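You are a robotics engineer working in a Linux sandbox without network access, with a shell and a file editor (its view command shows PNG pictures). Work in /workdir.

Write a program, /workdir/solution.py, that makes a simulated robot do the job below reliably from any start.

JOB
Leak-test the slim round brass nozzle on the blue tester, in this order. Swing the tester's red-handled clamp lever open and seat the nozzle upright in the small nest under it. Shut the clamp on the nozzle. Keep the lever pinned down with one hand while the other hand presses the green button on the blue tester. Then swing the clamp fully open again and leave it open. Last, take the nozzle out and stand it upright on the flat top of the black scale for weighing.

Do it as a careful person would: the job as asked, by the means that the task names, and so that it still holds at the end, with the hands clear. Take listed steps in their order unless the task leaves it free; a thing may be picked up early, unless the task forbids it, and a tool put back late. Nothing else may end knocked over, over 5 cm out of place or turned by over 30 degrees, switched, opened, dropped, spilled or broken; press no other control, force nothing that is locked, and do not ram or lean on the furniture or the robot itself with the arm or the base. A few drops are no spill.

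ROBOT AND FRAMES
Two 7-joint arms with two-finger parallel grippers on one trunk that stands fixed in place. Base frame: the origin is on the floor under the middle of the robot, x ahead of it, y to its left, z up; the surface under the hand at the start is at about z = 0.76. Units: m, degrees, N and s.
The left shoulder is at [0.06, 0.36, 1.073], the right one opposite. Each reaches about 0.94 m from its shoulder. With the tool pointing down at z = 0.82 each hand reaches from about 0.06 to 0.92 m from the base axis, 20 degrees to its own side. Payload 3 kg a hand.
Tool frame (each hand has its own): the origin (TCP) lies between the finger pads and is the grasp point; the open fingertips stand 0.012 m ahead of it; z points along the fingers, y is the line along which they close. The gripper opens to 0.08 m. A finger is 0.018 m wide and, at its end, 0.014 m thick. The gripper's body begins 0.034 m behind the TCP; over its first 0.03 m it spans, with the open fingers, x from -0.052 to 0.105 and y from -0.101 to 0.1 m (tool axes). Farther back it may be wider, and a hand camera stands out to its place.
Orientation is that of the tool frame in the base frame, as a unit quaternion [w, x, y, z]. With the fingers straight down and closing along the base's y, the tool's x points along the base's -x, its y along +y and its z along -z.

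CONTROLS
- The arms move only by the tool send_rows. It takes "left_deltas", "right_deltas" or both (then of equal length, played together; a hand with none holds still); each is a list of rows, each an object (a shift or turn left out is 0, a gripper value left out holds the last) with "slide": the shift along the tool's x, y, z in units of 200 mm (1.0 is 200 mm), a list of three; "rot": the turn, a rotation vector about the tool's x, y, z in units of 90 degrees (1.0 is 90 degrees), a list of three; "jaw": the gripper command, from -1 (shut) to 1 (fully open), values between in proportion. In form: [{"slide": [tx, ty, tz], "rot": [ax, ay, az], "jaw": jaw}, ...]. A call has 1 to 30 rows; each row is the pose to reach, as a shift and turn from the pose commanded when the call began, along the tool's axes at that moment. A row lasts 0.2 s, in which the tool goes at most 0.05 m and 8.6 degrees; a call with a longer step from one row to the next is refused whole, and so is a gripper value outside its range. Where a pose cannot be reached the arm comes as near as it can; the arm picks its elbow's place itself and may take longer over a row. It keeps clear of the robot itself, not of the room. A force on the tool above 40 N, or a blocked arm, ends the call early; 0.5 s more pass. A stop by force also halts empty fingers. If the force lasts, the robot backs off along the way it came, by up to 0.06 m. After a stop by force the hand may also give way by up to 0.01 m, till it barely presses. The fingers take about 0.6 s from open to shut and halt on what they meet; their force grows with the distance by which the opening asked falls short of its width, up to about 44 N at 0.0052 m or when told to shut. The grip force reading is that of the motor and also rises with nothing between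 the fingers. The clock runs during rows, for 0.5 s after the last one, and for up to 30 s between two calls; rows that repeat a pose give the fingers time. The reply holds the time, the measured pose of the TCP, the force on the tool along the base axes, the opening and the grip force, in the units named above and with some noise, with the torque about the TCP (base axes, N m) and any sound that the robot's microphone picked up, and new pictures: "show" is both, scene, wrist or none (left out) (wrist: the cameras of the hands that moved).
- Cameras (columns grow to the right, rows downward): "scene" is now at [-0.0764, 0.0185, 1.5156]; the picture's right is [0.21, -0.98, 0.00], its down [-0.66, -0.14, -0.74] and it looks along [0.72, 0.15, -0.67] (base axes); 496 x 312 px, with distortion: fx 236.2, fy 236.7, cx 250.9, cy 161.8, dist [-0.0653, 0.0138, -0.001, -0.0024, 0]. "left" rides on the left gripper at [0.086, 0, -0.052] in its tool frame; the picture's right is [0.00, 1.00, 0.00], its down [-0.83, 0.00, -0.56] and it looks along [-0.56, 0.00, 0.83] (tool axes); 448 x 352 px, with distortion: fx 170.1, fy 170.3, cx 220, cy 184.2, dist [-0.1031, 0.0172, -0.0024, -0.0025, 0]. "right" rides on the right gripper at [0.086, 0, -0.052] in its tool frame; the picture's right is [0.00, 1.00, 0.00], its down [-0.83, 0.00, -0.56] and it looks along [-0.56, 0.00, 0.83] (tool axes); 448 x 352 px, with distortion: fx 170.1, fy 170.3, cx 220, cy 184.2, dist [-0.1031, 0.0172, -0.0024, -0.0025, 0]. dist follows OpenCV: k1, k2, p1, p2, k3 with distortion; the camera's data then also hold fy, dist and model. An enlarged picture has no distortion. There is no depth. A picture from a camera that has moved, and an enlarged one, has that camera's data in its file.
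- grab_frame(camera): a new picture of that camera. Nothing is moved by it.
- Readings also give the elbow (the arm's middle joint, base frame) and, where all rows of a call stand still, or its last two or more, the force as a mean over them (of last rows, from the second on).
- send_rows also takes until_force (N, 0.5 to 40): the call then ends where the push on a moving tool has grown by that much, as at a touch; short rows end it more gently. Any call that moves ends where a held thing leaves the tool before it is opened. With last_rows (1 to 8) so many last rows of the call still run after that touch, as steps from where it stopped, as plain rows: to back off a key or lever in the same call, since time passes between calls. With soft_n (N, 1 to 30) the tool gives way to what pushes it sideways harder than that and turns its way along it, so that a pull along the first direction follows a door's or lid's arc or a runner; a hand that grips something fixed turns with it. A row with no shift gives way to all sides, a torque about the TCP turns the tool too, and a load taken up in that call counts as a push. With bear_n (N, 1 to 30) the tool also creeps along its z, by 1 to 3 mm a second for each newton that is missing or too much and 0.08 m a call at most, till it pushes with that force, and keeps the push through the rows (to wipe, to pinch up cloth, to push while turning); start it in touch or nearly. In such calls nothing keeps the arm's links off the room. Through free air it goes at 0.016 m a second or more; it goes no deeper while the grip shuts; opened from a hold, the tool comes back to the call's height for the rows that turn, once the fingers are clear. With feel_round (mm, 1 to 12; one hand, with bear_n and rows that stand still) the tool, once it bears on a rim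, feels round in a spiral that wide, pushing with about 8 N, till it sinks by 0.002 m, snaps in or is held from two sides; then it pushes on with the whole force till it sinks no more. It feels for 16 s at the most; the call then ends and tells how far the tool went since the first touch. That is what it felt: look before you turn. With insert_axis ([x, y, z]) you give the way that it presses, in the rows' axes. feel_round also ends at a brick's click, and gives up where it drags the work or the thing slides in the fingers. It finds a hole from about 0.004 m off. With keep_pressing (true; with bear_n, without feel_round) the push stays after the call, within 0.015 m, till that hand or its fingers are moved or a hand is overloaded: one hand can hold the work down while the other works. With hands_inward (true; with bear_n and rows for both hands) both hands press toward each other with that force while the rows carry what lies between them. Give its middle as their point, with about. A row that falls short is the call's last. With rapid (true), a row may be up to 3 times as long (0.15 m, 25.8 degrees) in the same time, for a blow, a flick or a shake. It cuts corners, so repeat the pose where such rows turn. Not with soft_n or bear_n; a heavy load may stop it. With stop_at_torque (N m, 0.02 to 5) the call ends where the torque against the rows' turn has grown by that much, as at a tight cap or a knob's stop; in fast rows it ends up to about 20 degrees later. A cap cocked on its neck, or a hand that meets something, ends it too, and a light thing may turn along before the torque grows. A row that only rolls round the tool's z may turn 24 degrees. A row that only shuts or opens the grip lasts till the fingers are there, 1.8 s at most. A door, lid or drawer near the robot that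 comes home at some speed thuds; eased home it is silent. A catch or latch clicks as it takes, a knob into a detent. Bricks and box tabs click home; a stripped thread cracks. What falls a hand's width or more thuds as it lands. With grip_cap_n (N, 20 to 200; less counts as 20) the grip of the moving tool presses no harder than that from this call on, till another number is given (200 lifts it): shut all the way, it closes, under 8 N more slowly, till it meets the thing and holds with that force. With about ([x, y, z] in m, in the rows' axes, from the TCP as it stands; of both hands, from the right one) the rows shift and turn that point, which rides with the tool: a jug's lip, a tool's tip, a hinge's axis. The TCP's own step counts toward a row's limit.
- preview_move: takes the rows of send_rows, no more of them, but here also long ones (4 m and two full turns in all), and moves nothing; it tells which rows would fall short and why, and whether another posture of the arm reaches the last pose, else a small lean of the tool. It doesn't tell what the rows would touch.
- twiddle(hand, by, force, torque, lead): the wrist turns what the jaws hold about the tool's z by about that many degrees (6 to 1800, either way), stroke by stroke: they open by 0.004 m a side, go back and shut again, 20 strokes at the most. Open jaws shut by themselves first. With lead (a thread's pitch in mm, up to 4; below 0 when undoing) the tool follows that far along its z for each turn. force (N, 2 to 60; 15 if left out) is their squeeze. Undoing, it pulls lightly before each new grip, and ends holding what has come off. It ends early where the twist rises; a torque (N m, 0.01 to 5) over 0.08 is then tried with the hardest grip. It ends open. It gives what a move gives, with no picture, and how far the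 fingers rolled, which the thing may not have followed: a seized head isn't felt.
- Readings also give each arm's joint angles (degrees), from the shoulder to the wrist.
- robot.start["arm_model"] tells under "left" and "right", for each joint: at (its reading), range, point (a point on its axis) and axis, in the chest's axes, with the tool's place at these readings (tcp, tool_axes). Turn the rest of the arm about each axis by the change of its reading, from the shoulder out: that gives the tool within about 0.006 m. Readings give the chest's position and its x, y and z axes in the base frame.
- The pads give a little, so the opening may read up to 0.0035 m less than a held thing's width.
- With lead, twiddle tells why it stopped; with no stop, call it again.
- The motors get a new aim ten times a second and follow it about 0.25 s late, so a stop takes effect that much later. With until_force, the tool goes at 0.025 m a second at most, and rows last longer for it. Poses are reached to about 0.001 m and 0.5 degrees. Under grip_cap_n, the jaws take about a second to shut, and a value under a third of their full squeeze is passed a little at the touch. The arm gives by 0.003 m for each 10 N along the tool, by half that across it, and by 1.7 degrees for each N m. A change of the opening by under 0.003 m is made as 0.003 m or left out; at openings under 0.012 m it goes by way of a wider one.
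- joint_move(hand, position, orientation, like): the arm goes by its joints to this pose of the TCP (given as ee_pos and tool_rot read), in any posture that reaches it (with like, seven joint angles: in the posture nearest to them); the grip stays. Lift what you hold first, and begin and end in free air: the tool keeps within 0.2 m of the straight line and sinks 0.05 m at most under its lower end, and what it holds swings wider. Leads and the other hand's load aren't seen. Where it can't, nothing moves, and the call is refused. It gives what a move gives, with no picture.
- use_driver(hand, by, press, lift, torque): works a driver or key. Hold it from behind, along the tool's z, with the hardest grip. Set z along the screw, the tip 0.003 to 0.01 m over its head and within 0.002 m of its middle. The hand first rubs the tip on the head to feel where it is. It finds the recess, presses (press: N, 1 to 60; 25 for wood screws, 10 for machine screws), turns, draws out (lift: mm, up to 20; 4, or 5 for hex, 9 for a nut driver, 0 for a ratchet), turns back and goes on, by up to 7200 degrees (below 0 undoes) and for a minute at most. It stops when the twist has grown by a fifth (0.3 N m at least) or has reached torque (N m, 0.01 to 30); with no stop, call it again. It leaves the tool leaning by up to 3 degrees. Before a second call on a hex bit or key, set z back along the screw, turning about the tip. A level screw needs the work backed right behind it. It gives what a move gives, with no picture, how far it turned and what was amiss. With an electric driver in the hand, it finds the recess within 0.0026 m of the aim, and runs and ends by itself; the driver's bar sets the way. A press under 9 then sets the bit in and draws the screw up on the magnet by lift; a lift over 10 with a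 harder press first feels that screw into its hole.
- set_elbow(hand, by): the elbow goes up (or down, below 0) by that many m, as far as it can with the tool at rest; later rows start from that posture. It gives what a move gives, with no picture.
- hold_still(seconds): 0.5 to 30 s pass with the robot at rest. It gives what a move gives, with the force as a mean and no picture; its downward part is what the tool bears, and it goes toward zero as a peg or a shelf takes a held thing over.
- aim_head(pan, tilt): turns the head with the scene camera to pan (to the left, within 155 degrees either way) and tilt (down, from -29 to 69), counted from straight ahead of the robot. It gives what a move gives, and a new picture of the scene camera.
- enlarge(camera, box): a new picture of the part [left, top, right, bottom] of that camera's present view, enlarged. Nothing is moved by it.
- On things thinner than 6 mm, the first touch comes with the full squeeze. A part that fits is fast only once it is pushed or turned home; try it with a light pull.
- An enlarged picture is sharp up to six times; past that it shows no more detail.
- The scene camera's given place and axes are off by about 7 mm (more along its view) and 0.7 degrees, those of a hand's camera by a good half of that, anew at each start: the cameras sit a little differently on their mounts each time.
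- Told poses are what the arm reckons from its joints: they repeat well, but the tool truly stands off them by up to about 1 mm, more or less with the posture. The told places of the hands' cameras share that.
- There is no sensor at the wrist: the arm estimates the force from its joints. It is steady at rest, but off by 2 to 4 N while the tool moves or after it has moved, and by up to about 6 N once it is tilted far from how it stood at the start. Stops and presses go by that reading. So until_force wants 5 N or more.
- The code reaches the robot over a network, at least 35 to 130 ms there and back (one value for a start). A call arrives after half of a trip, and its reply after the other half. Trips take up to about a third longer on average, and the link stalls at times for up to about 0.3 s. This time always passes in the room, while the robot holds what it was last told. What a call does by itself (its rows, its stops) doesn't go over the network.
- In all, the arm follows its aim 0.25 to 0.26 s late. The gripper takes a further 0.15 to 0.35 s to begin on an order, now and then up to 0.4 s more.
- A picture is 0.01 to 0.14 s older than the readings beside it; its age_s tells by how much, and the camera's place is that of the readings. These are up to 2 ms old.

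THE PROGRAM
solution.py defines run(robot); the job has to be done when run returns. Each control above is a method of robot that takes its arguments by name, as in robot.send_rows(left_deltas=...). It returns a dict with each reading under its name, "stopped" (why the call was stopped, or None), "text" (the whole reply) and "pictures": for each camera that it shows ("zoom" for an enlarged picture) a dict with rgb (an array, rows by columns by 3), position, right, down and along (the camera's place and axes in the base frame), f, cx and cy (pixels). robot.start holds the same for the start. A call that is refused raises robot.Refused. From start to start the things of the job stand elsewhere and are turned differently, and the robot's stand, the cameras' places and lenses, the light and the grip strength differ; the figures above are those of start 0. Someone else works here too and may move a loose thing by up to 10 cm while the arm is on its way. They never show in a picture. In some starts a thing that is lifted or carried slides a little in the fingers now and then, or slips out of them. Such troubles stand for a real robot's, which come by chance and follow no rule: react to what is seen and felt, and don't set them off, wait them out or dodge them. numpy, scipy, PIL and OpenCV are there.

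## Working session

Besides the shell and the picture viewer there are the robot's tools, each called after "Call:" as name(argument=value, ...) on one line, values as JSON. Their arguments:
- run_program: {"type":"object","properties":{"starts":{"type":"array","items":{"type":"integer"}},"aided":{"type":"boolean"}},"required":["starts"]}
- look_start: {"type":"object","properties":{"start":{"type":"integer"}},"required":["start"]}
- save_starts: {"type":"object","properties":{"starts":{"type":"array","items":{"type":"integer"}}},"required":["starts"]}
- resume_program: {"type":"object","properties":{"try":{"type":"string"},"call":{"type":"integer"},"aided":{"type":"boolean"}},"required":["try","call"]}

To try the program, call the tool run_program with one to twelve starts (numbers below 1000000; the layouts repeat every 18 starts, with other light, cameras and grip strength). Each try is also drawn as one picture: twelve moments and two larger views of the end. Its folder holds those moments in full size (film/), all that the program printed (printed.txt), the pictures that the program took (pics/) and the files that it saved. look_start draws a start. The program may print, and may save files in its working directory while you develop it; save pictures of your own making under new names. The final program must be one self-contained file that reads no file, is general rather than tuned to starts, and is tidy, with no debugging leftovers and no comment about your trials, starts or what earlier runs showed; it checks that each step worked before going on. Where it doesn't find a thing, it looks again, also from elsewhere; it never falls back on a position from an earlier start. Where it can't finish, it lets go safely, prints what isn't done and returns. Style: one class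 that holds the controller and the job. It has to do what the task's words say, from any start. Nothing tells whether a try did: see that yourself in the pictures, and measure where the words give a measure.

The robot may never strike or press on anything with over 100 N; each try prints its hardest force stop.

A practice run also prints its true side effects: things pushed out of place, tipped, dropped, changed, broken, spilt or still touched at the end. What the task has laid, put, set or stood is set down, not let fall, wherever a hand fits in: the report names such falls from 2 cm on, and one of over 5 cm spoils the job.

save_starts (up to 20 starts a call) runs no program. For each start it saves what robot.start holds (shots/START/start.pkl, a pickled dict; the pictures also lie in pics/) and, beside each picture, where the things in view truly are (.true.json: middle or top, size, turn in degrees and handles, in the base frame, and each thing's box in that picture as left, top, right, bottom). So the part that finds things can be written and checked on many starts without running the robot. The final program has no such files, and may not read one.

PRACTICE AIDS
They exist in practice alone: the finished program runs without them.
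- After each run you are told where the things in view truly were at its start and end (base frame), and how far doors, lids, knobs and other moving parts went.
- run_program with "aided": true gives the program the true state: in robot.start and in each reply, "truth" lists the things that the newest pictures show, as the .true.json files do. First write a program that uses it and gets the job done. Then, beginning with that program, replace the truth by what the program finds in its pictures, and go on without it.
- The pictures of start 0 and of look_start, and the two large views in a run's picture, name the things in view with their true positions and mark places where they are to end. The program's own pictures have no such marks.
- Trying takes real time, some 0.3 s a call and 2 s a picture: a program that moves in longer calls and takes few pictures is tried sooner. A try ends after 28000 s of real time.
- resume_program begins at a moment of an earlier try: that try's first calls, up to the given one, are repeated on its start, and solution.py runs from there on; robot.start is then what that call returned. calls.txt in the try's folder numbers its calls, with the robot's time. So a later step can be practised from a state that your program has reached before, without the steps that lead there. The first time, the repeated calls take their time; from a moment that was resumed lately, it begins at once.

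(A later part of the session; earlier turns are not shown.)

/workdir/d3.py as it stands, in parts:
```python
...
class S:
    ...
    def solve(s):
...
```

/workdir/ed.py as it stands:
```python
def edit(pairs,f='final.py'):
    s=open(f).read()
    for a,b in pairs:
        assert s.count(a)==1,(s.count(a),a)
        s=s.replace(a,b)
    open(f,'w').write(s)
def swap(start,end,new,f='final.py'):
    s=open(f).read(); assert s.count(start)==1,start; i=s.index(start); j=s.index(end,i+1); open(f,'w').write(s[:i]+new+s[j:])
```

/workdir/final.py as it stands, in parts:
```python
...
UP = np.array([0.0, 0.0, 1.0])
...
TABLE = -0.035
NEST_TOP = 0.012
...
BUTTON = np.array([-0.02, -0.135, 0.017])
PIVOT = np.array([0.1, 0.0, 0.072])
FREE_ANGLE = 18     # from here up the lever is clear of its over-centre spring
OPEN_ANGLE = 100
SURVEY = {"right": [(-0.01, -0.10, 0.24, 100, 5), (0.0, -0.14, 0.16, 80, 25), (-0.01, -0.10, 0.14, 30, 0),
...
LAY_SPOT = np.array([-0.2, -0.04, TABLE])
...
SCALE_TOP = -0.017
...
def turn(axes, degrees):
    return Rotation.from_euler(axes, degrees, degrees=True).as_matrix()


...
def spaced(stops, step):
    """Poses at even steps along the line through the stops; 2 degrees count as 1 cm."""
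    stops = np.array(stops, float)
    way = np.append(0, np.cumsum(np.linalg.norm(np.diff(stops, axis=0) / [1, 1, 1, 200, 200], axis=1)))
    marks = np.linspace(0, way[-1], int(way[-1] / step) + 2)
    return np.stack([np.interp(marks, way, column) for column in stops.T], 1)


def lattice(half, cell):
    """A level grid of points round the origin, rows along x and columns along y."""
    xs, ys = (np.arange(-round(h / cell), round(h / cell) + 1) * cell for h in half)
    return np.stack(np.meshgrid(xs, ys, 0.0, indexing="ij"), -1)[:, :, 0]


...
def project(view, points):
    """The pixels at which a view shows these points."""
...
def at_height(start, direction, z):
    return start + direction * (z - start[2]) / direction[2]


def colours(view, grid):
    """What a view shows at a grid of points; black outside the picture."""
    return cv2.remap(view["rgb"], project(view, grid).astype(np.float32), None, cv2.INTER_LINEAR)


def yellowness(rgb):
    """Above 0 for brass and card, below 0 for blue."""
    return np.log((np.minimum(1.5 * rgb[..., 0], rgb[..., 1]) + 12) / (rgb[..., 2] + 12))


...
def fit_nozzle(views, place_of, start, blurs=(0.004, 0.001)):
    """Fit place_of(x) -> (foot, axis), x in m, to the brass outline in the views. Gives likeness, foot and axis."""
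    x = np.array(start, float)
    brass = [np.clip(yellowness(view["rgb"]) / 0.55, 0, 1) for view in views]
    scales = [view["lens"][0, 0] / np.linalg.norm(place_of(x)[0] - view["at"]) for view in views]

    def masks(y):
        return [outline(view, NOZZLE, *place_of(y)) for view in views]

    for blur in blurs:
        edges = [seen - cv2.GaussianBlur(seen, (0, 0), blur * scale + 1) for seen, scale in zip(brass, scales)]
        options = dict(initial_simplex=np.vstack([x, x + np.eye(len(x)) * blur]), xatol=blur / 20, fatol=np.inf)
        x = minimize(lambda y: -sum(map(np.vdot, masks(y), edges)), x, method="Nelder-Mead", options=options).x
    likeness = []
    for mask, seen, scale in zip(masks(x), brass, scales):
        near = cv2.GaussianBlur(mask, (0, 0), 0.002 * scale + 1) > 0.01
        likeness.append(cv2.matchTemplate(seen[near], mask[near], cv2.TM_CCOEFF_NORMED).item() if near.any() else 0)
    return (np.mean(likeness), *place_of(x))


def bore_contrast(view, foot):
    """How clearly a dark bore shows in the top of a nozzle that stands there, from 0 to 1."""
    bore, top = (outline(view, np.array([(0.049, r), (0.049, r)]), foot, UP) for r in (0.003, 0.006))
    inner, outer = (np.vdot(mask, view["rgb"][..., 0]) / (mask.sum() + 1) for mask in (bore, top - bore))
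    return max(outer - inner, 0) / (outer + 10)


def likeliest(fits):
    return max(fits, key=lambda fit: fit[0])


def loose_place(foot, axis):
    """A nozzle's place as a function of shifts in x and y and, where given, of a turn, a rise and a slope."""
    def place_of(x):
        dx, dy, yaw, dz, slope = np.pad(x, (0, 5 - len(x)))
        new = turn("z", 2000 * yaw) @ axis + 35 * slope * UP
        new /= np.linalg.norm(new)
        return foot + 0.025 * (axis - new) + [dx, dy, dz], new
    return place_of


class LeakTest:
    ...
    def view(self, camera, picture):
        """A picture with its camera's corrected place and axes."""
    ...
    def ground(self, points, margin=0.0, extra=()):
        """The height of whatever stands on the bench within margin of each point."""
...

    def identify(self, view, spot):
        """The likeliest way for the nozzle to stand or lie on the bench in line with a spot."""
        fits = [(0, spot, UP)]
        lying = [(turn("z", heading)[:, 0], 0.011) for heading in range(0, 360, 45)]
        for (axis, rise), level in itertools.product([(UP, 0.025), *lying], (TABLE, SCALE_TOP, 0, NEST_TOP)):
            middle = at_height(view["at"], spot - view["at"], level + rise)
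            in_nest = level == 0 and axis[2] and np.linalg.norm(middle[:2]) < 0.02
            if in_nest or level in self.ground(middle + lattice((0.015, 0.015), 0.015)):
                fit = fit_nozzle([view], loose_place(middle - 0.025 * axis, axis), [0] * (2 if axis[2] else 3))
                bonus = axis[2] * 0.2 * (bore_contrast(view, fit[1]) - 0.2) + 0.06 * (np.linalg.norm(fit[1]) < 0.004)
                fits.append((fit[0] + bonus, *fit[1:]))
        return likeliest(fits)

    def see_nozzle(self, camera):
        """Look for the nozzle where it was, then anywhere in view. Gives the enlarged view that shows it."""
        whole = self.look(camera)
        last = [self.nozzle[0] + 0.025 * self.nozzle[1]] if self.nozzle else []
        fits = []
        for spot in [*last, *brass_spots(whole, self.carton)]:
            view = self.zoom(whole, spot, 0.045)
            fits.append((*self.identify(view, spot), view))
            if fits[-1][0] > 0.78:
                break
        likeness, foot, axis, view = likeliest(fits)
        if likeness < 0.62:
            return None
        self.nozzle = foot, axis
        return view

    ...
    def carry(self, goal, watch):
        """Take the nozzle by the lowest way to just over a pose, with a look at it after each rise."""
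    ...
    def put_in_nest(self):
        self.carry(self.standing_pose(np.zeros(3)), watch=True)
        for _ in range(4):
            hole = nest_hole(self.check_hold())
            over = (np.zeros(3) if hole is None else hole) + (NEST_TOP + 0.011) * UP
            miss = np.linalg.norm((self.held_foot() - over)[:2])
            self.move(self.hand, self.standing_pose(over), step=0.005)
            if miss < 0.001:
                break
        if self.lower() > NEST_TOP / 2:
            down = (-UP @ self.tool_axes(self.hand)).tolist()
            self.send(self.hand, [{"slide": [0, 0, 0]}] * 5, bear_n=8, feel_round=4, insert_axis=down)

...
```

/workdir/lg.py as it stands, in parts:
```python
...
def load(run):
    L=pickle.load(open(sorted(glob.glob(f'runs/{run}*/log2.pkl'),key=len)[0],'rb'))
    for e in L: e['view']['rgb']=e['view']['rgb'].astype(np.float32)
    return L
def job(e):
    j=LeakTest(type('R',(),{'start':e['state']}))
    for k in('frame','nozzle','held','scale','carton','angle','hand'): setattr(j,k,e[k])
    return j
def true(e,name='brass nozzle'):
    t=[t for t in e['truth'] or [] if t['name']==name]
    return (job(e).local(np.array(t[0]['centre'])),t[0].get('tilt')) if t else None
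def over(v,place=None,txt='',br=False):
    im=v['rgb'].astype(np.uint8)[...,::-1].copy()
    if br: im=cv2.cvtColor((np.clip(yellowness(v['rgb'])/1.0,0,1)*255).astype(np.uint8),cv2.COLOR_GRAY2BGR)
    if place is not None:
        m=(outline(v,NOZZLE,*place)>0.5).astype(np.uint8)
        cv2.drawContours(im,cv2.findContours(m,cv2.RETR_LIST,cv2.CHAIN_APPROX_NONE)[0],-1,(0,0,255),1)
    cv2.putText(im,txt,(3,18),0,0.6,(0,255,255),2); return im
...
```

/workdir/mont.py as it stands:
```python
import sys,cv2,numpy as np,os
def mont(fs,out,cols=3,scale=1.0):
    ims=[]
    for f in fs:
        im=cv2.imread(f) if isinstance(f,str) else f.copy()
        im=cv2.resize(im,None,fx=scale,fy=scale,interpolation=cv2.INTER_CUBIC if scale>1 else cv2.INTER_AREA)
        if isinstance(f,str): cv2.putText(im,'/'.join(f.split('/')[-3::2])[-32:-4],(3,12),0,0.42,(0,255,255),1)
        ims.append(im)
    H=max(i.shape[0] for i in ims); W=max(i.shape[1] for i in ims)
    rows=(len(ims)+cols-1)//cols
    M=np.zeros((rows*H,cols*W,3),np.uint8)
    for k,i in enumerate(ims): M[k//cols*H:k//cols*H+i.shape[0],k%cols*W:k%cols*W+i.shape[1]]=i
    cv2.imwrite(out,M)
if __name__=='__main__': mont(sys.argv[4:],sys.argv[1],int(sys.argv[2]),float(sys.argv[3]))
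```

View /workdir/pics/a.png

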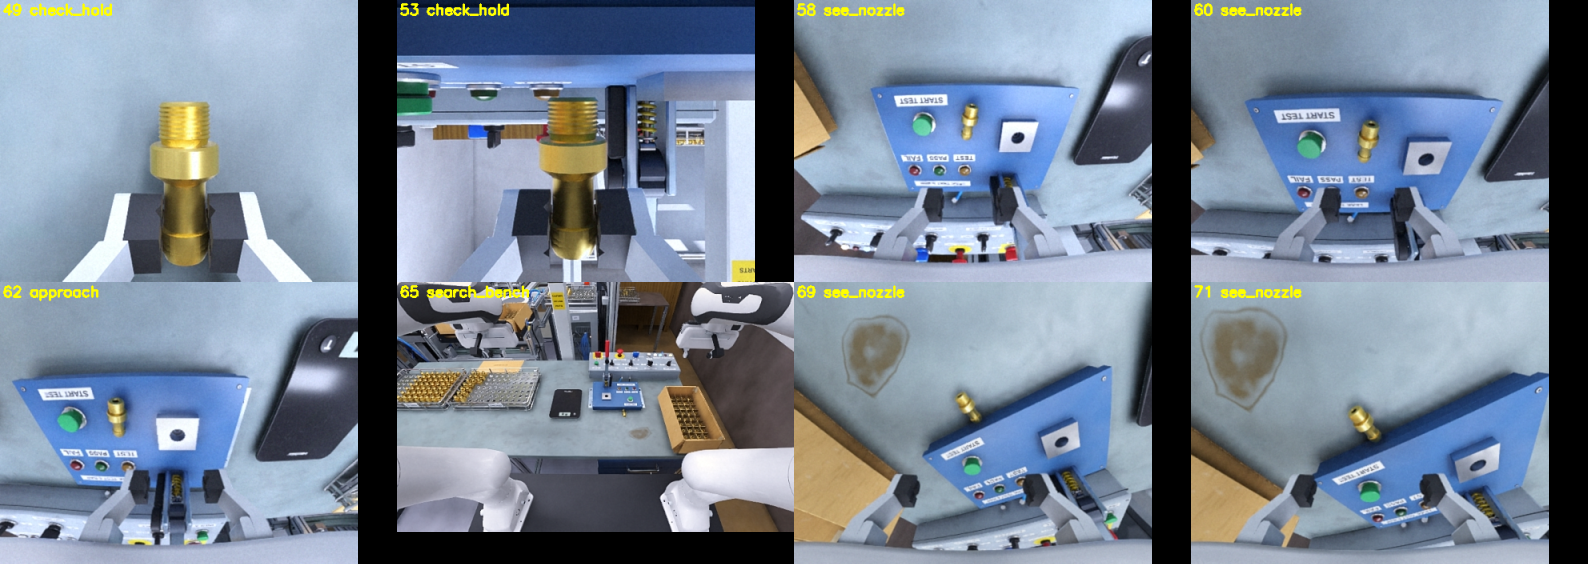

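```bash
cd /workdir && python - <<'E'
from lg import *
L=load('014_start18'); j=job(L[63]); 
j.held=(np.array([0.0201, -0.0002, 0.0017]),np.array([-0.9884, 0.0077, 0.1515])); j.hand='left'; j.state['left_opening']=0.021
cur=[np.array([-.0255,-.0709,.0138,-10.7,-0.1])]
j.pose=lambda h: cur[0]
def mv(h,*st,step):
    P=spaced([cur[0],*st],step)[1:]; print((P*[1000,1000,1000,1,1]).round(1)); cur[0]=P[-1]
j.move=mv
j.carry(np.array([*LAY_SPOT,0,0]),False)
E
awk '/#### FELL/{f=1} f' runs/014_start22/trace.txt | grep -vE '^(<identify|>carry|>lower|>release|    preview)' | sed 's/J \[.*\]//; s/ F / F/; s/stopped in.*hand): the force on the tool/ST/' | cut -c1-150 | grep -vE '^    [0-9]+ [lr] .*op 0.0[34][0-9]* 0' | head -90; grep preview runs/014_start22/trace.txt | cut -c1-200| sort | uniq -c | sort -rn | head -5
```

```text
[[-25.5 -70.9  20.6 -10.7  -0.1]
 [-25.5 -70.9  27.4 -10.7  -0.1]]
[[-3.750e+01 -7.090e+01  2.740e+01 -1.070e+01 -1.000e-01]
 [-4.940e+01 -7.090e+01  2.740e+01 -1.070e+01 -1.000e-01]
 [-6.140e+01 -7.090e+01  2.740e+01 -1.070e+01 -1.000e-01]
 [-7.340e+01 -7.090e+01  2.740e+01 -1.070e+01 -1.000e-01]
 [-8.530e+01 -7.090e+01  2.740e+01 -1.070e+01 -1.000e-01]
 [-9.730e+01 -7.090e+01  2.740e+01 -1.070e+01 -1.000e-01]
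 [-1.090e+02 -7.090e+01  2.630e+01 -1.070e+01 -1.000e-01]
 [-1.104e+02 -7.090e+01  1.440e+01 -1.070e+01 -1.000e-01]
 [-1.118e+02 -7.090e+01  2.500e+00 -1.070e+01 -1.000e-01]
 [-1.147e+02 -7.090e+01 -7.600e+00 -1.070e+01 -1.000e-01]
 [-1.267e+02 -7.090e+01 -7.600e+00 -1.070e+01 -1.000e-01]
 [-1.300e+02 -7.090e+01 -7.600e+00 -8.800e+00 -1.000e-01]
 [-1.300e+02 -7.090e+01 -7.600e+00 -6.400e+00 -1.000e-01]
 [-1.300e+02 -7.090e+01 -7.700e+00 -4.000e+00 -0.000e+00]
 [-1.300e+02 -7.090e+01 -7.700e+00 -1.600e+00 -0.000e+00]
 [-1.343e+02 -6.900e+01 -7.700e+00  0.000e+00  0.000e+00]
 [-1.453e+02 -6.420e+01 -7.700e+00  0.000e+00  0.000e+00]
 [-1.562e+02 -5.930e+01 -7.700e+00  0.000e+00  0.000e+00]
 [-1.672e+02 -5.450e+01 -7.700e+00  0.000e+00  0.000e+00]
 [-1.781e+02 -4.970e+01 -7.700e+00  0.000e+00  0.000e+00]
 [-1.891e+02 -4.480e+01 -7.700e+00  0.000e+00  0.000e+00]
 [-2.000e+02 -4.000e+01 -7.700e+00  0.000e+00  0.000e+00]]
#### FELL [('[-0.2683, -0.0859, -0.0245]', 97)]
>seat_nozzle () call98
>search_bench () call98
    pic 33 scene
<see_nozzle view ([-0.2622, -0.0616, -0.024] [-0.2396, -0.9709, 0.0]) TRUE [('[-0.2683, -0.0859, -0.0245]', 97)]
<search (-0.138 0.234 0.11 0.085 -0.017 0) -0.319
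>approach ([0.0, 0.0, 0.0]) call102
<choose_grasp (left [-0.2682, -0.0858, 0.005, 0.0, 0.0] 0.044 True)
    pic 35 left
<see_nozzle view ([-0.2632, -0.0615, -0.024] [-0.2126, -0.9771, 0.0]) TRUE [('[-0.2683, -0.0859, -0.0245]', 97)]
<choose_grasp (left [-0.2685, -0.086, 0.005, 0.0, 0.0] 0.044 True)
    pic 37 left
<see_nozzle view ([-0.2628, -0.0619, -0.024] [-0.2293, -0.9734, 0.0]) TRUE [('[-0.2683, -0.0859, -0.0245]', 97)]
    pic 39 left
<approach None ([-0.2643, -0.0612, -0.0222] [-0.1599, -0.9823, -0.0973]) TRUE [('[-0.2683, -0.0859, -0.0245]', 97)]
<choose_grasp (left [-0.2675, -0.0809, -0.021, -99.244, 0.0] 0.036 False)
>pick (left [-0.2675, -0.0809, -0.021, -99.244, 0.0] 0.036) call116
    120 l t 197.2 [-267.9, -81.1, -20.2] [-99.2, -0.3] F[-0.5, 0.6, 0.9] op 0.0213 26.8   
<pick ([0.0201, 0.0004, 0.0021] [-0.9958, -0.0007, 0.0917]) foot [-0.2643, -0.0612, -0.0222] TRUE [('[-0.2683, -0.0859, -0.0245]', 97)]
    121 l t 198.7 [-267.8, -80.3, -9.3] [-99.2, -0.3] F[-0.9, 0.7, -0.6] op 0.0213 26.6   
    122 l t 205.3 [-219.4, -52.4, -8.8] [-28.3, -0.1] F[-1.4, -0.2, -0.8] op 0.021 26.7   
    123 l t 208.9 [-200.3, -39.4, -9.2] [-0.1, -0.1] F[-0.7, -0.5, -1.5] op 0.021 27.5   
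    124 l t 211.1 [-200.4, -39.6, -20.0] [-0.1, -0.1] F[-0.5, 0.0, 0.1] op 0.021 27.3  ST changed by as much as was asked; the commanded pose now lies
<lower -0.02209
    pic 41 left
<see_nozzle view ([-0.2193, -0.0377, -0.024] [1.0, -0.0004, 0.0]) TRUE [('[-0.1964, -0.0378, -0.0245]', 97)]
>approach ([0.0, 0.0, 0.0]) call128
<choose_grasp (left [-0.1943, -0.0377, 0.005, 0.0, 0.0] 0.044 True)
    pic 43 left
<see_nozzle view ([-0.22, -0.0375, -0.024] [1.0, -0.0028, 0.0]) TRUE [('[-0.1964, -0.0378, -0.0245]', 97)]
<choose_grasp (left [-0.195, -0.0375, 0.005, 0.0, 0.0] 0.044 True)
    pic 45 left
<see_nozzle view ([-0.2197, -0.0378, -0.024] [1.0, 0.0055, 0.0]) TRUE [('[-0.1964, -0.0378, -0.0245]', 97)]
    pic 47 left
<approach None ([-0.2201, -0.0379, -0.0209] [0.9884, 0.0107, -0.1514]) TRUE [('[-0.1964, -0.0378, -0.0245]', 97)]
<choose_grasp (left [-0.1786, -0.0374, -0.018, 0.6194, -40.0] 0.036 True)
>pick (left [-0.1786, -0.0374, -0.018, 0.6194, -40.0] 0.036) call140
    144 l t 232.8 [-178.1, -37.3, -17.9] [0.4, -39.9] F[0.0, -0.6, -0.1] op 0.0145 27.2   
<pick ([0.0303, -0.0003, 0.0292] [-0.8557, 0.0025, -0.5175]) foot [-0.2201, -0.0379, -0.0209] TRUE [('[-0.1964, -0.0378, -0.0245]', 97)]
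>put_on ([-0.048, -0.062, 0.0]) call144
    145 l t 234.3 [-178.2, -37.4, -6.4] [0.3, -39.9] F[-0.8, -0.9, -1.8] op 0.0145 27.3   
    pic 49 left
<check_hold ([0.031, 0.0001, 0.0296] [-0.8557, 0.0025, -0.5175]) foot [-0.2209, -0.0376, -0.0093] TRUE [('[-0.1964, -0.0378, -0.0135]', 96)]
    148 l t 241.6 [-93.9, -53.8, 21.1] [0.5, 28.2] F[0.0, -0.6, -1.5] op 0.0145 26.5   
    149 l t 243.7 [-87.9, -55.8, 45.1] [0.1, 34.4] F[1.5, 0.0, 0.3] op 0.0145 27.1   
    pic 51 left
<check_hold ([0.0306, -0.0002, 0.0294] [-0.8557, 0.0025, -0.5175]) foot [-0.0965, -0.0559, 0.0036] TRUE [('[-0.0874, -0.0557, 0.0255]', 22)]
    152 l t 248.0 [-57.3, -61.7, 52.7] [-0.0, 58.6] F[0.3, 0.3, 0.1] op 0.0145 27.5   
    pic 53 left
<check_hold ([0.03, 0.0001, 0.029] [-0.8557, 0.0025, -0.5175]) foot [-0.0481, -0.0615, 0.012] TRUE [('[-0.0484, -0.0617, 0.0355]', 2)]
    155 l t 250.2 [-57.2, -61.7, 51.5] [-0.0, 58.6] F[0.4, 0.7, -0.2] op 0.0145 26.9   
    156 l t 251.6 [-57.3, -61.6, 51.3] [-0.0, 59.1] F[0.8, 0.7, -0.7] op 0.0145 26.9   
    157 l t 253.8 [-57.2, -62.2, 42.1] [-0.0, 59.0] F[0.6, 0.1, 0.4] op 0.0145 27.6  ST changed by as much as was asked; the commanded pose now lies o
<lower 0.001465
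    pic 55 left
<see_nozzle view ([-1.106, -0.0799, -0.024] [0.7986, 0.6018, 0.0]) TRUE [('[-0.0464, -0.0627, 0.0245]', 0)]
>approach ([0.0, 0.0, 0.0]) call161
!choose_grasp RuntimeError('no hand can get at the nozzle')
!approach RuntimeError('no hand can get at the nozzle')
!seat_nozzle RuntimeError('no hand can get at the nozzle')
>let_go () call181
>seat_nozzle () call185
>search_bench () call185
    pic 59 scene
    pic 60 scene
    pic 61 scene
<see_nozzle view ([-0.0455, -0.0625, 0.0] [0.0, 0.0, 1.0]) TRUE [('[-0.0464, -0.0627, 0.0245]', 0)]
<search (-0.138 0.234 0.11 0.085 -0.017 0) -0.319
>approach ([0.0, 0.0, 0.0]) call191
<choose_grasp (right [-0.0455, -0.0625, 0.04, 0.0, 0.0] 0.044 True)
    193 r t 283.2 [-45.3, -62.9, 129.8] [-0.2, -0.3] F[0.6, 0.9, -0.5] op 0.08 0.0   
    pic 63 right
<see_nozzle view ([-0.0458, -0.0624, -0.0] [0.0, 0.0, 1.0]) TRUE [('[-0.0464, -0.0627, 0.0245]', 0)]
<choose_grasp (right [-0.0458, -0.0624, 0.04, 0.0, 0.0] 0.044 True)
    197 r t 286.1 [-45.7, -62.2, 85.5] [0.4, 0.2] F[-0.1, 0.2, -0.8] op 0.08 0.1   
    pic 65 right
<see_nozzle view ([-0.0457, -0.0626, -0.0] [0.0, 0.0, 1.0]) TRUE [('[-0.0464, -0.0627, 0.0245]', 0)]
<approach None ([-0.0457, -0.0626, -0.0] [0.0, 0.0, 1.0]) TRUE [('[-0.0464, -0.0627, 0.0245]', 0)]
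<choose_grasp (right [-0.0457, -0.0626, 0.04, 0.0, 0.0] 0.044 True)
>pick (right [-0.0457, -0.0626, 0.04, 0.0, 0.0] 0.044) call200
    204 r t 294.6 [-45.6, -63.0, 40.0] [-0.2, -0.3] F[0.1, -0.4, 0.8] op 0.015 27.3   
    pic 67 right
<pick ([-0.0005, 0.0004, 0.04] [0.006, -0.002, -1.0]) foot [-0.0453, -0.0627, -0.0] TRUE [('[-0.0464, -0.0627, 0.0245]', 0)]
>put_in_nest () call206
    207 r t 296.4 [-45.6, -63.2, 51.2] [-0.2, -0.3] F[1.4, 0.9, -1.6] op 0.015 27.1   
    pic 69 right
<check_hold ([-0.0005, 0.0006, 0.0404] [0.006, -0.002, -1.0]) foot [-0.0453, -0.0627, 0.0108] TRUE [('[-0.0474, -0.0627, 0.0355]', 0)]
    210 r t 299.1 [-29.6, -40.7, 63.8] [-0.2, -0.3] F[1.1, 0.6, -1.9] op 0.015 26.5   
    pic 71 right
<check_hold ([-0.0005, 0.0004, 0.0401] [0.006, -0.002, -1.0]) foot [-0.0293, -0.0404, 0.0237] TRUE [('[-0.0304, -0.0407, 0.0485]', 0)]
      2     preview right hand would fall short: row 4, 5, 6, 7, 8, 9, 10, 11, 12 (row 4: the arm would meet the robot's body; short by 0.062 m and 2.0 degrees; another posture of the arm reaches the last pos
      2     preview right hand would fall short: row 4, 5, 6, 7, 8, 9, 10, 11, 12 (row 4: the arm would meet the robot's body; short by 0.062 m and 1.0 degrees; another posture of the arm reaches the last pos
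      2     preview right hand would fall short: row 4, 5, 6, 7, 8, 9, 10, 11, 12 (row 4: the arm would meet the robot's body; short by 0.059 m and 4.0 degrees; another posture of the arm reaches the last pos
      2     preview right hand would fall short: row 4, 5, 6, 7, 8, 9, 10, 11, 12 (row 4: the arm would meet the robot's body; short by 0.051 m and 6.0 degrees; another posture of the arm reaches the last pos
      1     preview right hand would fall short: row 4, 5, 6, 7, 8, 9, 10, 11, 12 (row 4: the arm would meet the robot's body; short by 0.062 m and 3.0 degrees; another posture of the arm reaches the last pos
```

```bash
cd /workdir && awk '/pic 71/{f=1} f' runs/014_start22/trace.txt | grep -vE '^(>carry|>lower|>release|    preview)' | sed 's/J \[.*\]//; s/ F / F/; s/stopped in.*hand): the force on the tool/ST/' | cut -c1-150 | head -30; python lg.py 014_start22 5 0.75 54 55 71 73 75; python - <<'E'
import cv2,glob
f=sorted(glob.glob('/workdir/runs/014_start22/film/*')); print([x.split('/')[-1] for x in f])
f=sorted(glob.glob('/workdir/runs/014_start18/film/*')); print([x.split('/')[-1] for x in f])
E
```

```text
    pic 71 right
<check_hold ([-0.0005, 0.0004, 0.0401] [0.006, -0.002, -1.0]) foot [-0.0293, -0.0404, 0.0237] TRUE [('[-0.0304, -0.0407, 0.0485]', 0)]
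    213 r t 302.1 [-0.7, -0.1, 63.3] [0.3, -0.1] F[-0.5, 0.0, -0.6] op 0.0145 27.6   
    pic 73 right
!check_hold RuntimeError('the nozzle has slipped in the fingers')
!carry RuntimeError('the nozzle has slipped in the fingers')
!put_in_nest RuntimeError('the nozzle has slipped in the fingers')
!seat_nozzle RuntimeError('the nozzle has slipped in the fingers')
>let_go () call215
    216 r t 304.0 [-0.0, 0.0, 63.3] [0.3, -0.1] F[0.1, 0.8, -1.0] op 0.0145 26.5  ST changed by as much as was asked; the commanded pose now lies on t
<lower 0.008891
    217 r t 305.4 [-0.0, 0.1, 63.2] [0.3, -0.1] F[-0.2, 0.7, -0.8] op 0.0395 0.0   
    218 r t 307.5 [-0.5, -0.1, 108.5] [0.3, -0.1] F[-0.8, -0.4, -0.1] op 0.0395 0.1   
    219 r t 308.5 [-0.6, -0.1, 108.4] [0.3, -0.1] F[-0.7, -0.6, 0.0] op 0.0395 0.1   
    220 r t 310.5 [-0.3, -0.3, 168.0] [0.4, -0.2] F[0.3, 0.3, -0.8] op 0.0395 0.1   
    221 r t 314.3 [-156.7, -290.1, 352.8] [-0.1, 0.1] F[0.7, 2.1, -0.2] op 0.0395 0.0   
>seat_nozzle () call222
>search_bench () call222
    pic 77 scene
<identify (0.6271 [0.0196, 0.0, 0.011] [0.9897, -0.143, 0.0])
    pic 78 scene
<identify (0.6819 [0.1321, -0.005, -0.024] [0.9944, -0.1056, 0.0])
    pic 79 scene
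<identify (0.6643 [0.0571, -0.0058, 0.011] [-0.9892, 0.1468, 0.0])
    pic 80 scene
<identify (0.362 [-0.3202, -0.3259, -0.035] [0.0, 0.0, 1.0])
    pic 81 scene
<identify (0.6412 [-0.2115, -0.2, -0.024] [-0.7483, 0.6633, 0.0])
    pic 82 scene
<identify (0.6631 [-0.2219, -0.127, -0.024] [0.2152, -0.9766, 0.0])
['00_0s.png', '01_28s.png', '02_53s.png', '03_96s.png', '04_111s.png', '05_140s.png', '06_174s.png', '07_217s.png', '08_277s.png', '09_316s.png', '10_320s.png', '11_324s.png']
['00_0s.png', '01_42s.png', '02_78s.png', '03_110s.png', '04_171s.png', '05_214s.png', '06_299s.png', '07_391s.png', '08_425s.png', '09_484s.png', '10_512s.png', '11_605s.png']
```

View /workdir/pics/a.png

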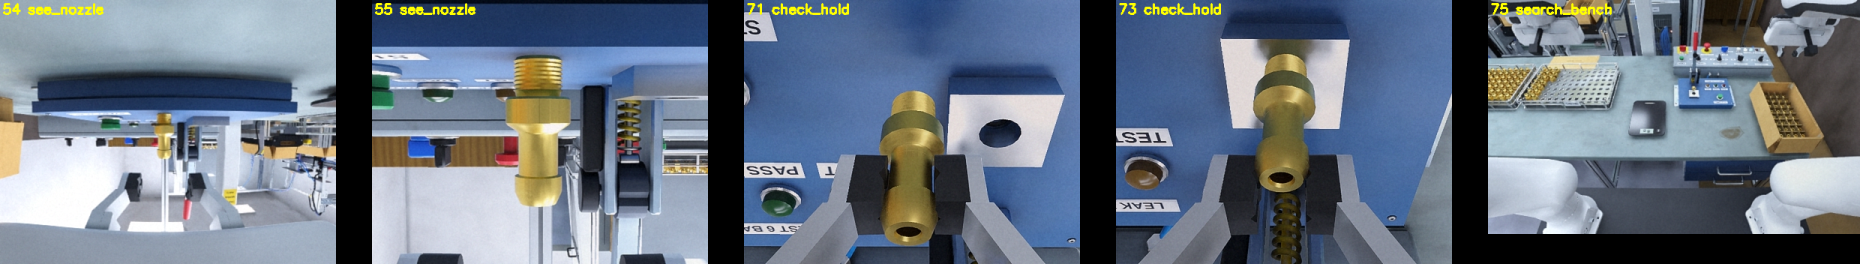

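```bash
cd /workdir && python - <<'E'
from lg import *
L=load('014_start22')
for i in (71,73,75): print(i,true(L[i]),L[i]['held'],[t for t in L[i]['truth'] if t['name']=='brass nozzle'])
print(L[75]['nozzle'])
E
grep -h '^<identify' runs/014_start18/trace.txt | cut -c11-70 | awk '{printf "%s %s | ", $1, ($7=="1.0])"?"U":"L")}'; echo; tail -12 runs/014_start19/trace.txt | cut -c1-160
```

```text
71 (array([-0.0303722 , -0.04069501,  0.04851763]), 0) (array([-0.00048866,  0.00061827,  0.04041814]), array([ 0.00599592, -0.00201197, -0.99998   ])) [{'name': 'brass nozzle', 'centre': [0.605, -0.141, 0.844], 'size': [0.022, 0.022, 0.05], 'yaw': 70.0, 'tilt': 0, 'foot_top_z': [0.819, 0.869]}]
73 (array([-0.01040165,  0.00031935,  0.03651763]), 2) (array([-0.00048703,  0.00037719,  0.04014561]), array([ 0.00599592, -0.00201197, -0.99998   ])) [{'name': 'brass nozzle', 'centre': [0.625, -0.1, 0.832], 'size': [0.022, 0.022, 0.05], 'yaw': 76.0, 'tilt': 2, 'foot_top_z': [0.807, 0.857]}]
75 (array([0.03059834, 0.0003488 , 0.01951763]), 124) None [{'name': 'brass nozzle', 'centre': [0.666, -0.1, 0.815], 'size': [0.022, 0.022, 0.05], 'yaw': 99.0, 'tilt': 124, 'foot_top_z': [0.79, 0.841]}]
(array([-0.00763501, -0.000226  ,  0.00889112]), array([ 0.14330841, -0.00133525,  0.98967718]))
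(0.9594 U | (1.049 U | (1.031 U | (0.9296 L | (0.8989 L | (0.902 L | (0.9108 L | (0.9062 L | (0.9055 L | (0.7759 L | (0.505 U | (0.7837 L | (0.7934 L | (0.813 L | (0.3753 L | (0.8372 L | (0.8557 L | (0.8506 L | (0.8883 L | (0.8653 L | (0.8788 L | (0.8794 U | (0.8424 U | (0.979 U | (1.002 U | (0.9214 U | (0.7587 U | (0.6754 L | (0.7789 U | (0.3528 L | (0.6411 L | (0.4065 L | (1.002 U | (0.5727 L | (0.8794 L | (0.8441 L | (0.9104 L | (0.8831 L | (0.8613 L | (0.8858 L | (0.8776 U | (0.8424 U | (0.9572 U | (1.003 U | 
    74 l t 122.9 [-180.7, -221.8, 5.2] [-90.0, -0.0] F [-0.6, 0.8, 1.8] op 0.0448 0.1 J [43, 43, 22, 102, -23, 40, -12]  
    75 l t 124.7 [-181.1, -221.7, 5.2] [-90.0, 0.0] F [0.4, 1.5, 2.0] op 0.0152 28.1 J [43, 43, 22, 102, -23, 40, -12]  
    pic 24 left
<pick ([-0.0011, -0.0002, 0.0402] [-0.0, 0.0028, -1.0]) foot [-0.1812, -0.2228, -0.035] TRUE [('[-0.1808, -0.2221, -0.0094]', 0)]
>put_on ([-0.2674, 0.0089, -0.035]) call77
>carry ([-0.2686, 0.0091, 0.0052, 0.0, 0.0002]) call77
    78 l t 126.4 [-181.0, -221.6, 15.8] [-90.0, 0.1] F [0.3, -1.2, -2.2] op 0.0152 27.9 J [42, 42, 23, 102, -22, 41, -13]  
    pic 26 left
<check_hold ([-0.0011, -0.0003, 0.0397] [-0.0, 0.0028, -1.0]) foot [-0.1816, -0.2227, -0.0239] TRUE [('[-0.1808, -0.2221, 0.0016]', 1)]
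    81 l t 132.7 [-234.5, -80.7, 15.4] [-35.3, 0.3] F [0.4, -2.1, 0.0] op 0.0 21.9 J [46, 21, 13, 136, -13, 23, 36] stopped in row 27 (left hand): the held thin
!carry RuntimeError('the left arm stopped: stopped in row 27 (left hand): the held thing left the tool; the commanded pose is now the measured one')
!put_on RuntimeError('the left arm stopped: stopped in row 27 (left hand): the held thing left the tool; the commanded pose is now the measured one')
```

```bash
cd /workdir && python - <<'E'
from ed import *
edit([("""        likeness.append(cv2.matchTemplate(seen[near], mask[near], cv2.TM_CCOEFF_NORMED).item() if near.any() else 0)
""","""        (a, both), (_, b) = np.cov(seen[near], mask[near]) if near.sum() > 9 else np.eye(2)
        likeness.append(2 * both / (a + b + 1e-9))
"""),
("""    \"\"\"A nozzle's place as a function of shifts in x and y and, where given, of a turn, a rise and a slope.\"\"\"
    def place_of(x):
        dx, dy, yaw, dz, slope = np.pad(x, (0, 5 - len(x)))
        new = turn("z", 2000 * yaw) @ axis + 35 * slope * UP
        new /= np.linalg.norm(new)
        return foot + 0.025 * (axis - new) + [dx, dy, dz], new
""","""    \"\"\"A nozzle's place as a function of shifts in x and y and, where given, of two swings of its axis and a rise.\"\"\"
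    def place_of(x):
        dx, dy, *swing, dz = np.pad(x, (0, 5 - len(x)))
        new = Rotation.from_rotvec(35 * (swing @ np.linalg.svd([axis])[2][1:])).apply(axis)
        return foot + 0.025 * (axis - new) + [dx, dy, dz], new
""")])
swap("    def identify(self","    def see_nozzle",'''    def identify(self, view, spot):
        """The likeliest way for the nozzle to stand, lie or lean on the bench in line with a spot."""
        fits = [(0, spot, UP)]
        lying = [(turn("z", heading) @ [0.993, 0, -0.118], 0.011) for heading in range(0, 360, 45)]
        for (axis, rise), level in itertools.product([(UP, 0.025), *lying], (TABLE, SCALE_TOP, 0, NEST_TOP)):
            middle = at_height(view["at"], spot - view["at"], level + rise)
            in_nest = level == 0 and axis is UP and np.linalg.norm(middle[:2]) < 0.02
            if in_nest or level in self.ground(middle + lattice((0.015, 0.015), 0.015)):
                place_of = loose_place(middle - 0.025 * axis, axis)
                likeness, foot, fitted = fit_nozzle([view], place_of, [0] * (2 if axis is UP else 4))
                if axis is UP:
                    likeness += 0.2 * (bore_contrast(view, foot) - 0.2) + 0.06 * (np.linalg.norm(foot) < 0.004)
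                fits.append((likeness - 0.1 * abs(fitted[2] - axis[2]), foot, fitted))
        return likeliest(fits)

''')
E
cat > t_id.py <<'E'
from lg import *
from multiprocessing import Pool
def one(a):
    r,i,e=a; j=job(e); v=e['view']; h,w=v['rgb'].shape[:2]
    ray=v['axes']@np.linalg.solve(v['lens'],[w/2,h/2,1]); spot=v['at']+ray*0.1
    q,f,ax=j.identify(v,spot); t=true(e)
    inview=t is not None and np.abs(project(v,t[0])-[w/2,h/2]).max()<0.3*h
    return r,i,v['camera'][0],q,f,ax,t,inview
if __name__=='__main__':
    A=[]
    for d in sorted(sum([glob.glob(f'runs/{a}*/log2.pkl') for a in sys.argv[1:]],[])):
        r=d.split('/')[1]; A+=[(r,i,e) for i,e in enumerate(load(r)) if e['tag']=='see_nozzle' and e['zoom']]
    cv2.setNumThreads(1)
    R=Pool().map(one,A); U=[];Ly=[];F=[]
    for r,i,c,q,f,ax,t,inv in R:
        if not inv: F.append((round(q,2),r[:3]+r[9:],i)); continue
        tilt=np.degrees(np.arccos(ax[2])); err=np.linalg.norm(f+.025*ax-t[0])*1000
        (U if t[1]<5 else Ly).append(round(q,2))
        if q<0.8 or abs(tilt-t[1])>15 or err>8 or (t[1]<5)!=(ax[2]==1): print(r,i,c,'q %.2f tilt %.0f/%d err %.0f'%(q,tilt,t[1],err),t[0].round(3))
    f=lambda X:' '.join('%.2f'%x for x in X)
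    print('U',len(U),f(sorted(U)[:12])); print('L',len(Ly),f(sorted(Ly)[:20])); print('F',len(F),[(float(a),b,c) for a,b,c in sorted(F)[::-1][:10]])
E
nproc; time OMP_NUM_THREADS=1 python t_id.py 013 014
```

```text
2
013_start22 30 s q 0.16 tilt 122/0 err 27 [-0.198 -0.207 -0.01 ]
013_start28 49 s q 0.74 tilt 96/0 err 20 [-0.001  0.     0.025]
014_start18 33 s q 0.70 tilt 68/97 err 1 [-0.115 -0.069 -0.025]
014_start18 55 l q 0.79 tilt 73/97 err 9 [-0.024 -0.073  0.01 ]
014_start18 59 l q 0.80 tilt 103/97 err 2 [-0.024 -0.073  0.01 ]
014_start18 67 s q 0.23 tilt 95/97 err 16 [-0.096 -0.098 -0.025]
014_start18 113 l q 0.69 tilt 0/0 err 3 [ 0.    -0.001  0.024]
014_start18 115 l q 0.72 tilt 0/0 err 3 [ 0.    -0.001  0.024]
014_start18 131 s q 0.55 tilt 96/90 err 14 [-0.114 -0.003 -0.025]
014_start22 33 s q 0.39 tilt 69/97 err 21 [-0.268 -0.086 -0.024]
014_start22 77 s q 0.71 tilt 113/124 err 10 [0.031 0.    0.02 ]
014_start22 78 s q 0.75 tilt 109/124 err 126 [0.031 0.    0.02 ]
014_start22 79 s q 0.75 tilt 68/124 err 9 [0.031 0.    0.02 ]
014_start22 86 s q 0.75 tilt 109/124 err 126 [0.031 0.    0.02 ]
014_start22 87 s q 0.75 tilt 109/124 err 126 [0.031 0.    0.02 ]
014_start22 88 s q 0.74 tilt 66/124 err 9 [0.031 0.    0.02 ]
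U 87 0.16 0.69 0.72 0.74 0.83 0.84 0.85 0.86 0.87 0.88 0.88 0.89
L 36 0.23 0.39 0.55 0.70 0.71 0.74 0.75 0.75 0.75 0.75 0.79 0.80 0.83 0.83 0.85 0.86 0.88 0.88 0.88 0.89
F 14 [(0.77, '01326', 19), (0.7, '01422', 60), (0.7, '01418', 114), (0.5, '01418', 56), (0.29, '01422', 80), (0.27, '01418', 116), (0.25, '01418', 118), (0.19, '01422', 59), (0.17, '01422', 81), (0.16, '01422', 90)]
real	0m32.427s
user	0m59.966s
sys	0m1.151s
```

```bash
cd /workdir && cat > v_id.py <<'E'
from lg import *
ims=[];ims2=[];C={}
for a in sys.argv[1:]:
    r,s,i=a.split(':'); k=f'{r}_start{s}'; C[k]=C.get(k) or load(k); e=C[k][int(i)]; v=e['view']; h,w=v['rgb'].shape[:2]
    q,f,ax=job(e).identify(v,v['at']+0.1*v['axes']@np.linalg.solve(v['lens'],[w/2,h/2,1]))
    ims.append(cv2.resize(over(v,None,a),(240,240))); ims2.append(cv2.resize(over(v,(f,ax),'%.2f'%q,True),(240,240)))
mont(ims+ims2,'pics/a.png',len(ims),1.0)
E
python v_id.py 013:22:30 014:18:67 014:22:33 014:18:131 014:18:113 014:22:77 013:26:19 013:28:49
```

```text
(no output)
```

View /workdir/pics/a.png

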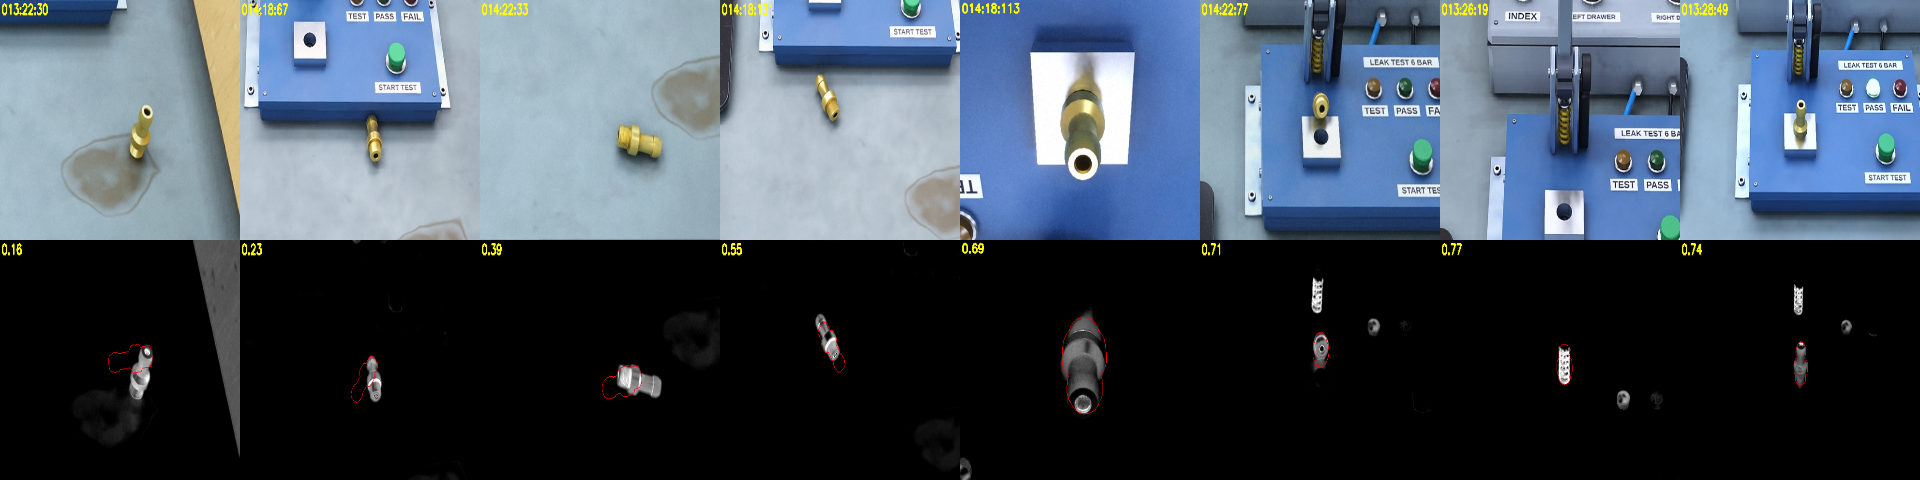

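```bash
cd /workdir && python - <<'E'
from ed import *
edit([("""        (a, both), (_, b) = np.cov(seen[near], mask[near]) if near.sum() > 9 else np.eye(2)
        likeness.append(2 * both / (a + b + 1e-9))
""","""        shape = cv2.matchTemplate(seen[near], mask[near], cv2.TM_CCOEFF_NORMED).item() if near.any() else 0
        likeness.append(shape * min(np.vdot(mask, seen) / (0.45 * mask.sum() + 1), 1))
"""),
("""        fits = [(0, spot, UP)]
        lying =""","""        for _ in range(4):
            grid = spot + lattice((0.035, 0.035), 0.001)
            spot = np.average(np.vstack(grid), 0, np.clip(yellowness(colours(view, grid)) - 0.2, 1e-6, 0.2).ravel())
        fits = [(0, spot, UP)]
        if np.linalg.norm(at_height(view["at"], spot - view["at"], SPRING[2]) - SPRING) < 0.025:
            return fits[0]
        lying ="""),
("""PIVOT = np.array([0.1, 0.0, 0.072])
""","""PIVOT = np.array([0.1, 0.0, 0.072])
SPRING = np.array([0.085, 0.0, 0.03])   # as yellow as the nozzle
""")])
E
python - <<'E'
from lg import *
# triangulate the spring from a few views
import final
rays=[]
for r,idx in (('014_start22',[78,62,64]),('014_start18',[58,62,69,71,112])):
    L=load(r)
    for i in idx:
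        v=L[i]['view']; g=lattice((0.04,0.02),0.001)+[0.085,0,0.035]; w=np.clip(yellowness(colours(v,g))-0.3,0,0.2)
        if w.sum()>5:
            p=np.average(np.vstack(g),0,w.ravel()); print(r,i,v['at'].round(3),p.round(3),w.sum().round())
E
OMP_NUM_THREADS=1 python t_id.py 013 014
```

```text
014_start22 78 [-0.725  0.099  0.71 ] [0.078 0.002 0.035] 113.0
014_start22 62 [-0.138 -0.058  0.186] [ 0.077 -0.005  0.035] 90.0
014_start22 64 [-0.139 -0.058  0.141] [ 0.075 -0.006  0.035] 122.0
014_start18 58 [-0.099 -0.072  0.181] [ 0.07  -0.009  0.035] 29.0
014_start18 62 [-0.104 -0.003  0.15 ] [0.075 0.    0.035] 87.0
014_start18 69 [-0.167 -0.053  0.154] [ 0.074 -0.005  0.035] 134.0
014_start18 71 [-0.168 -0.054  0.109] [ 0.079 -0.003  0.035] 119.0
014_start18 112 [-0.084 -0.001  0.181] [0.079 0.001 0.035] 57.0
013_start21 50 s q 0.61 tilt 168/0 err 14 [-0.001 -0.001  0.024]
013_start22 18 s q 0.00 tilt 0/0 err 845 [-0.213 -0.218 -0.01 ]
013_start22 30 s q 0.38 tilt 111/0 err 133 [-0.198 -0.207 -0.01 ]
013_start22 63 s q 0.65 tilt 108/0 err 19 [-0.     0.     0.025]
013_start24 51 s q 0.47 tilt 75/0 err 94 [-0.     0.002  0.025]
013_start26 20 s q 0.00 tilt 0/0 err 812 [-0.188 -0.158 -0.01 ]
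013_start26 53 s q 0.18 tilt 108/0 err 59 [-0.    -0.001  0.025]
013_start28 49 s q 0.42 tilt 161/0 err 92 [-0.001  0.     0.025]
013_start35 49 s q 0.86 tilt 0/0 err 20 [0.001 0.001 0.026]
014_start18 18 s q 0.00 tilt 0/0 err 814 [-0.19  -0.217 -0.011]
014_start18 113 l q 0.76 tilt 0/0 err 3 [ 0.    -0.001  0.024]
014_start18 115 l q 0.76 tilt 0/0 err 3 [ 0.    -0.001  0.024]
014_start19 18 s q 0.00 tilt 0/0 err 786 [-0.182 -0.222 -0.009]
014_start22 18 s q 0.00 tilt 0/0 err 846 [-0.213 -0.218 -0.01 ]
014_start22 55 l q 0.00 tilt 0/0 err 69 [-0.046 -0.063  0.025]
014_start22 61 s q 0.00 tilt 0/0 err 890 [-0.046 -0.063  0.025]
014_start22 77 s q 0.73 tilt 113/124 err 10 [0.031 0.    0.02 ]
014_start22 78 s q 0.56 tilt 99/124 err 64 [0.031 0.    0.02 ]
014_start22 79 s q 0.76 tilt 70/124 err 9 [0.031 0.    0.02 ]
014_start22 86 s q 0.54 tilt 110/124 err 90 [0.031 0.    0.02 ]
014_start22 87 s q 0.31 tilt 108/124 err 59 [0.031 0.    0.02 ]
014_start22 88 s q 0.26 tilt 112/124 err 70 [0.031 0.    0.02 ]
U 87 0.00 0.00 0.00 0.00 0.00 0.00 0.00 0.18 0.38 0.42 0.47 0.61
L 36 0.26 0.31 0.54 0.56 0.73 0.76 0.81 0.84 0.85 0.86 0.86 0.86 0.88 0.88 0.88 0.88 0.89 0.90 0.90 0.90
F 14 [(0.74, '01418', 117), (0.3, '01422', 90), (0.25, '01422', 81), (0.15, '01418', 116), (0.15, '01326', 19), (0.13, '01422', 91), (0.13, '01422', 82), (0.0, '01422', 89), (0.0, '01422', 80), (0.0, '01422', 60)]
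```

```bash
cd /workdir && sed -i "s/spot=v\['at'\]+ray\*0.1/spot=at_height(v['at'],ray,0.0)/" t_id.py && sed -i "s/v\['at'\]+0.1\*v\['axes'\]@np.linalg.solve(v\['lens'\],\[w\/2,h\/2,1\])/at_height(v['at'],v['axes']@np.linalg.solve(v['lens'],[w\/2,h\/2,1]),0)/" v_id.py && sed -i 's/SPRING = np.array(\[0.085, 0.0, 0.03\])/SPRING = np.array([0.077, 0.0, 0.035])/' final.py && OMP_NUM_THREADS=1 python t_id.py 013 014
```

```text
014_start18 113 l q 0.76 tilt 0/0 err 3 [ 0.    -0.001  0.024]
014_start18 115 l q 0.78 tilt 0/0 err 15 [ 0.    -0.001  0.024]
014_start22 77 s q 0.75 tilt 65/124 err 12 [0.031 0.    0.02 ]
014_start22 78 s q 0.00 tilt 0/124 err 89 [0.031 0.    0.02 ]
014_start22 79 s q 0.77 tilt 68/124 err 9 [0.031 0.    0.02 ]
014_start22 86 s q 0.00 tilt 0/124 err 89 [0.031 0.    0.02 ]
014_start22 87 s q 0.00 tilt 0/124 err 89 [0.031 0.    0.02 ]
014_start22 88 s q 0.77 tilt 67/124 err 12 [0.031 0.    0.02 ]
U 87 0.76 0.78 0.82 0.84 0.84 0.87 0.88 0.88 0.91 0.91 0.92 0.93
L 36 0.00 0.00 0.00 0.75 0.77 0.77 0.81 0.84 0.85 0.86 0.86 0.86 0.88 0.88 0.88 0.89 0.89 0.90 0.90 0.90
F 14 [(0.54, '01418', 56), (0.45, '01422', 59), (0.2, '01422', 81), (0.19, '01422', 90), (0.16, '01418', 116), (0.13, '01422', 91), (0.13, '01422', 82), (0.0, '01422', 89), (0.0, '01422', 80), (0.0, '01422', 60)]
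```

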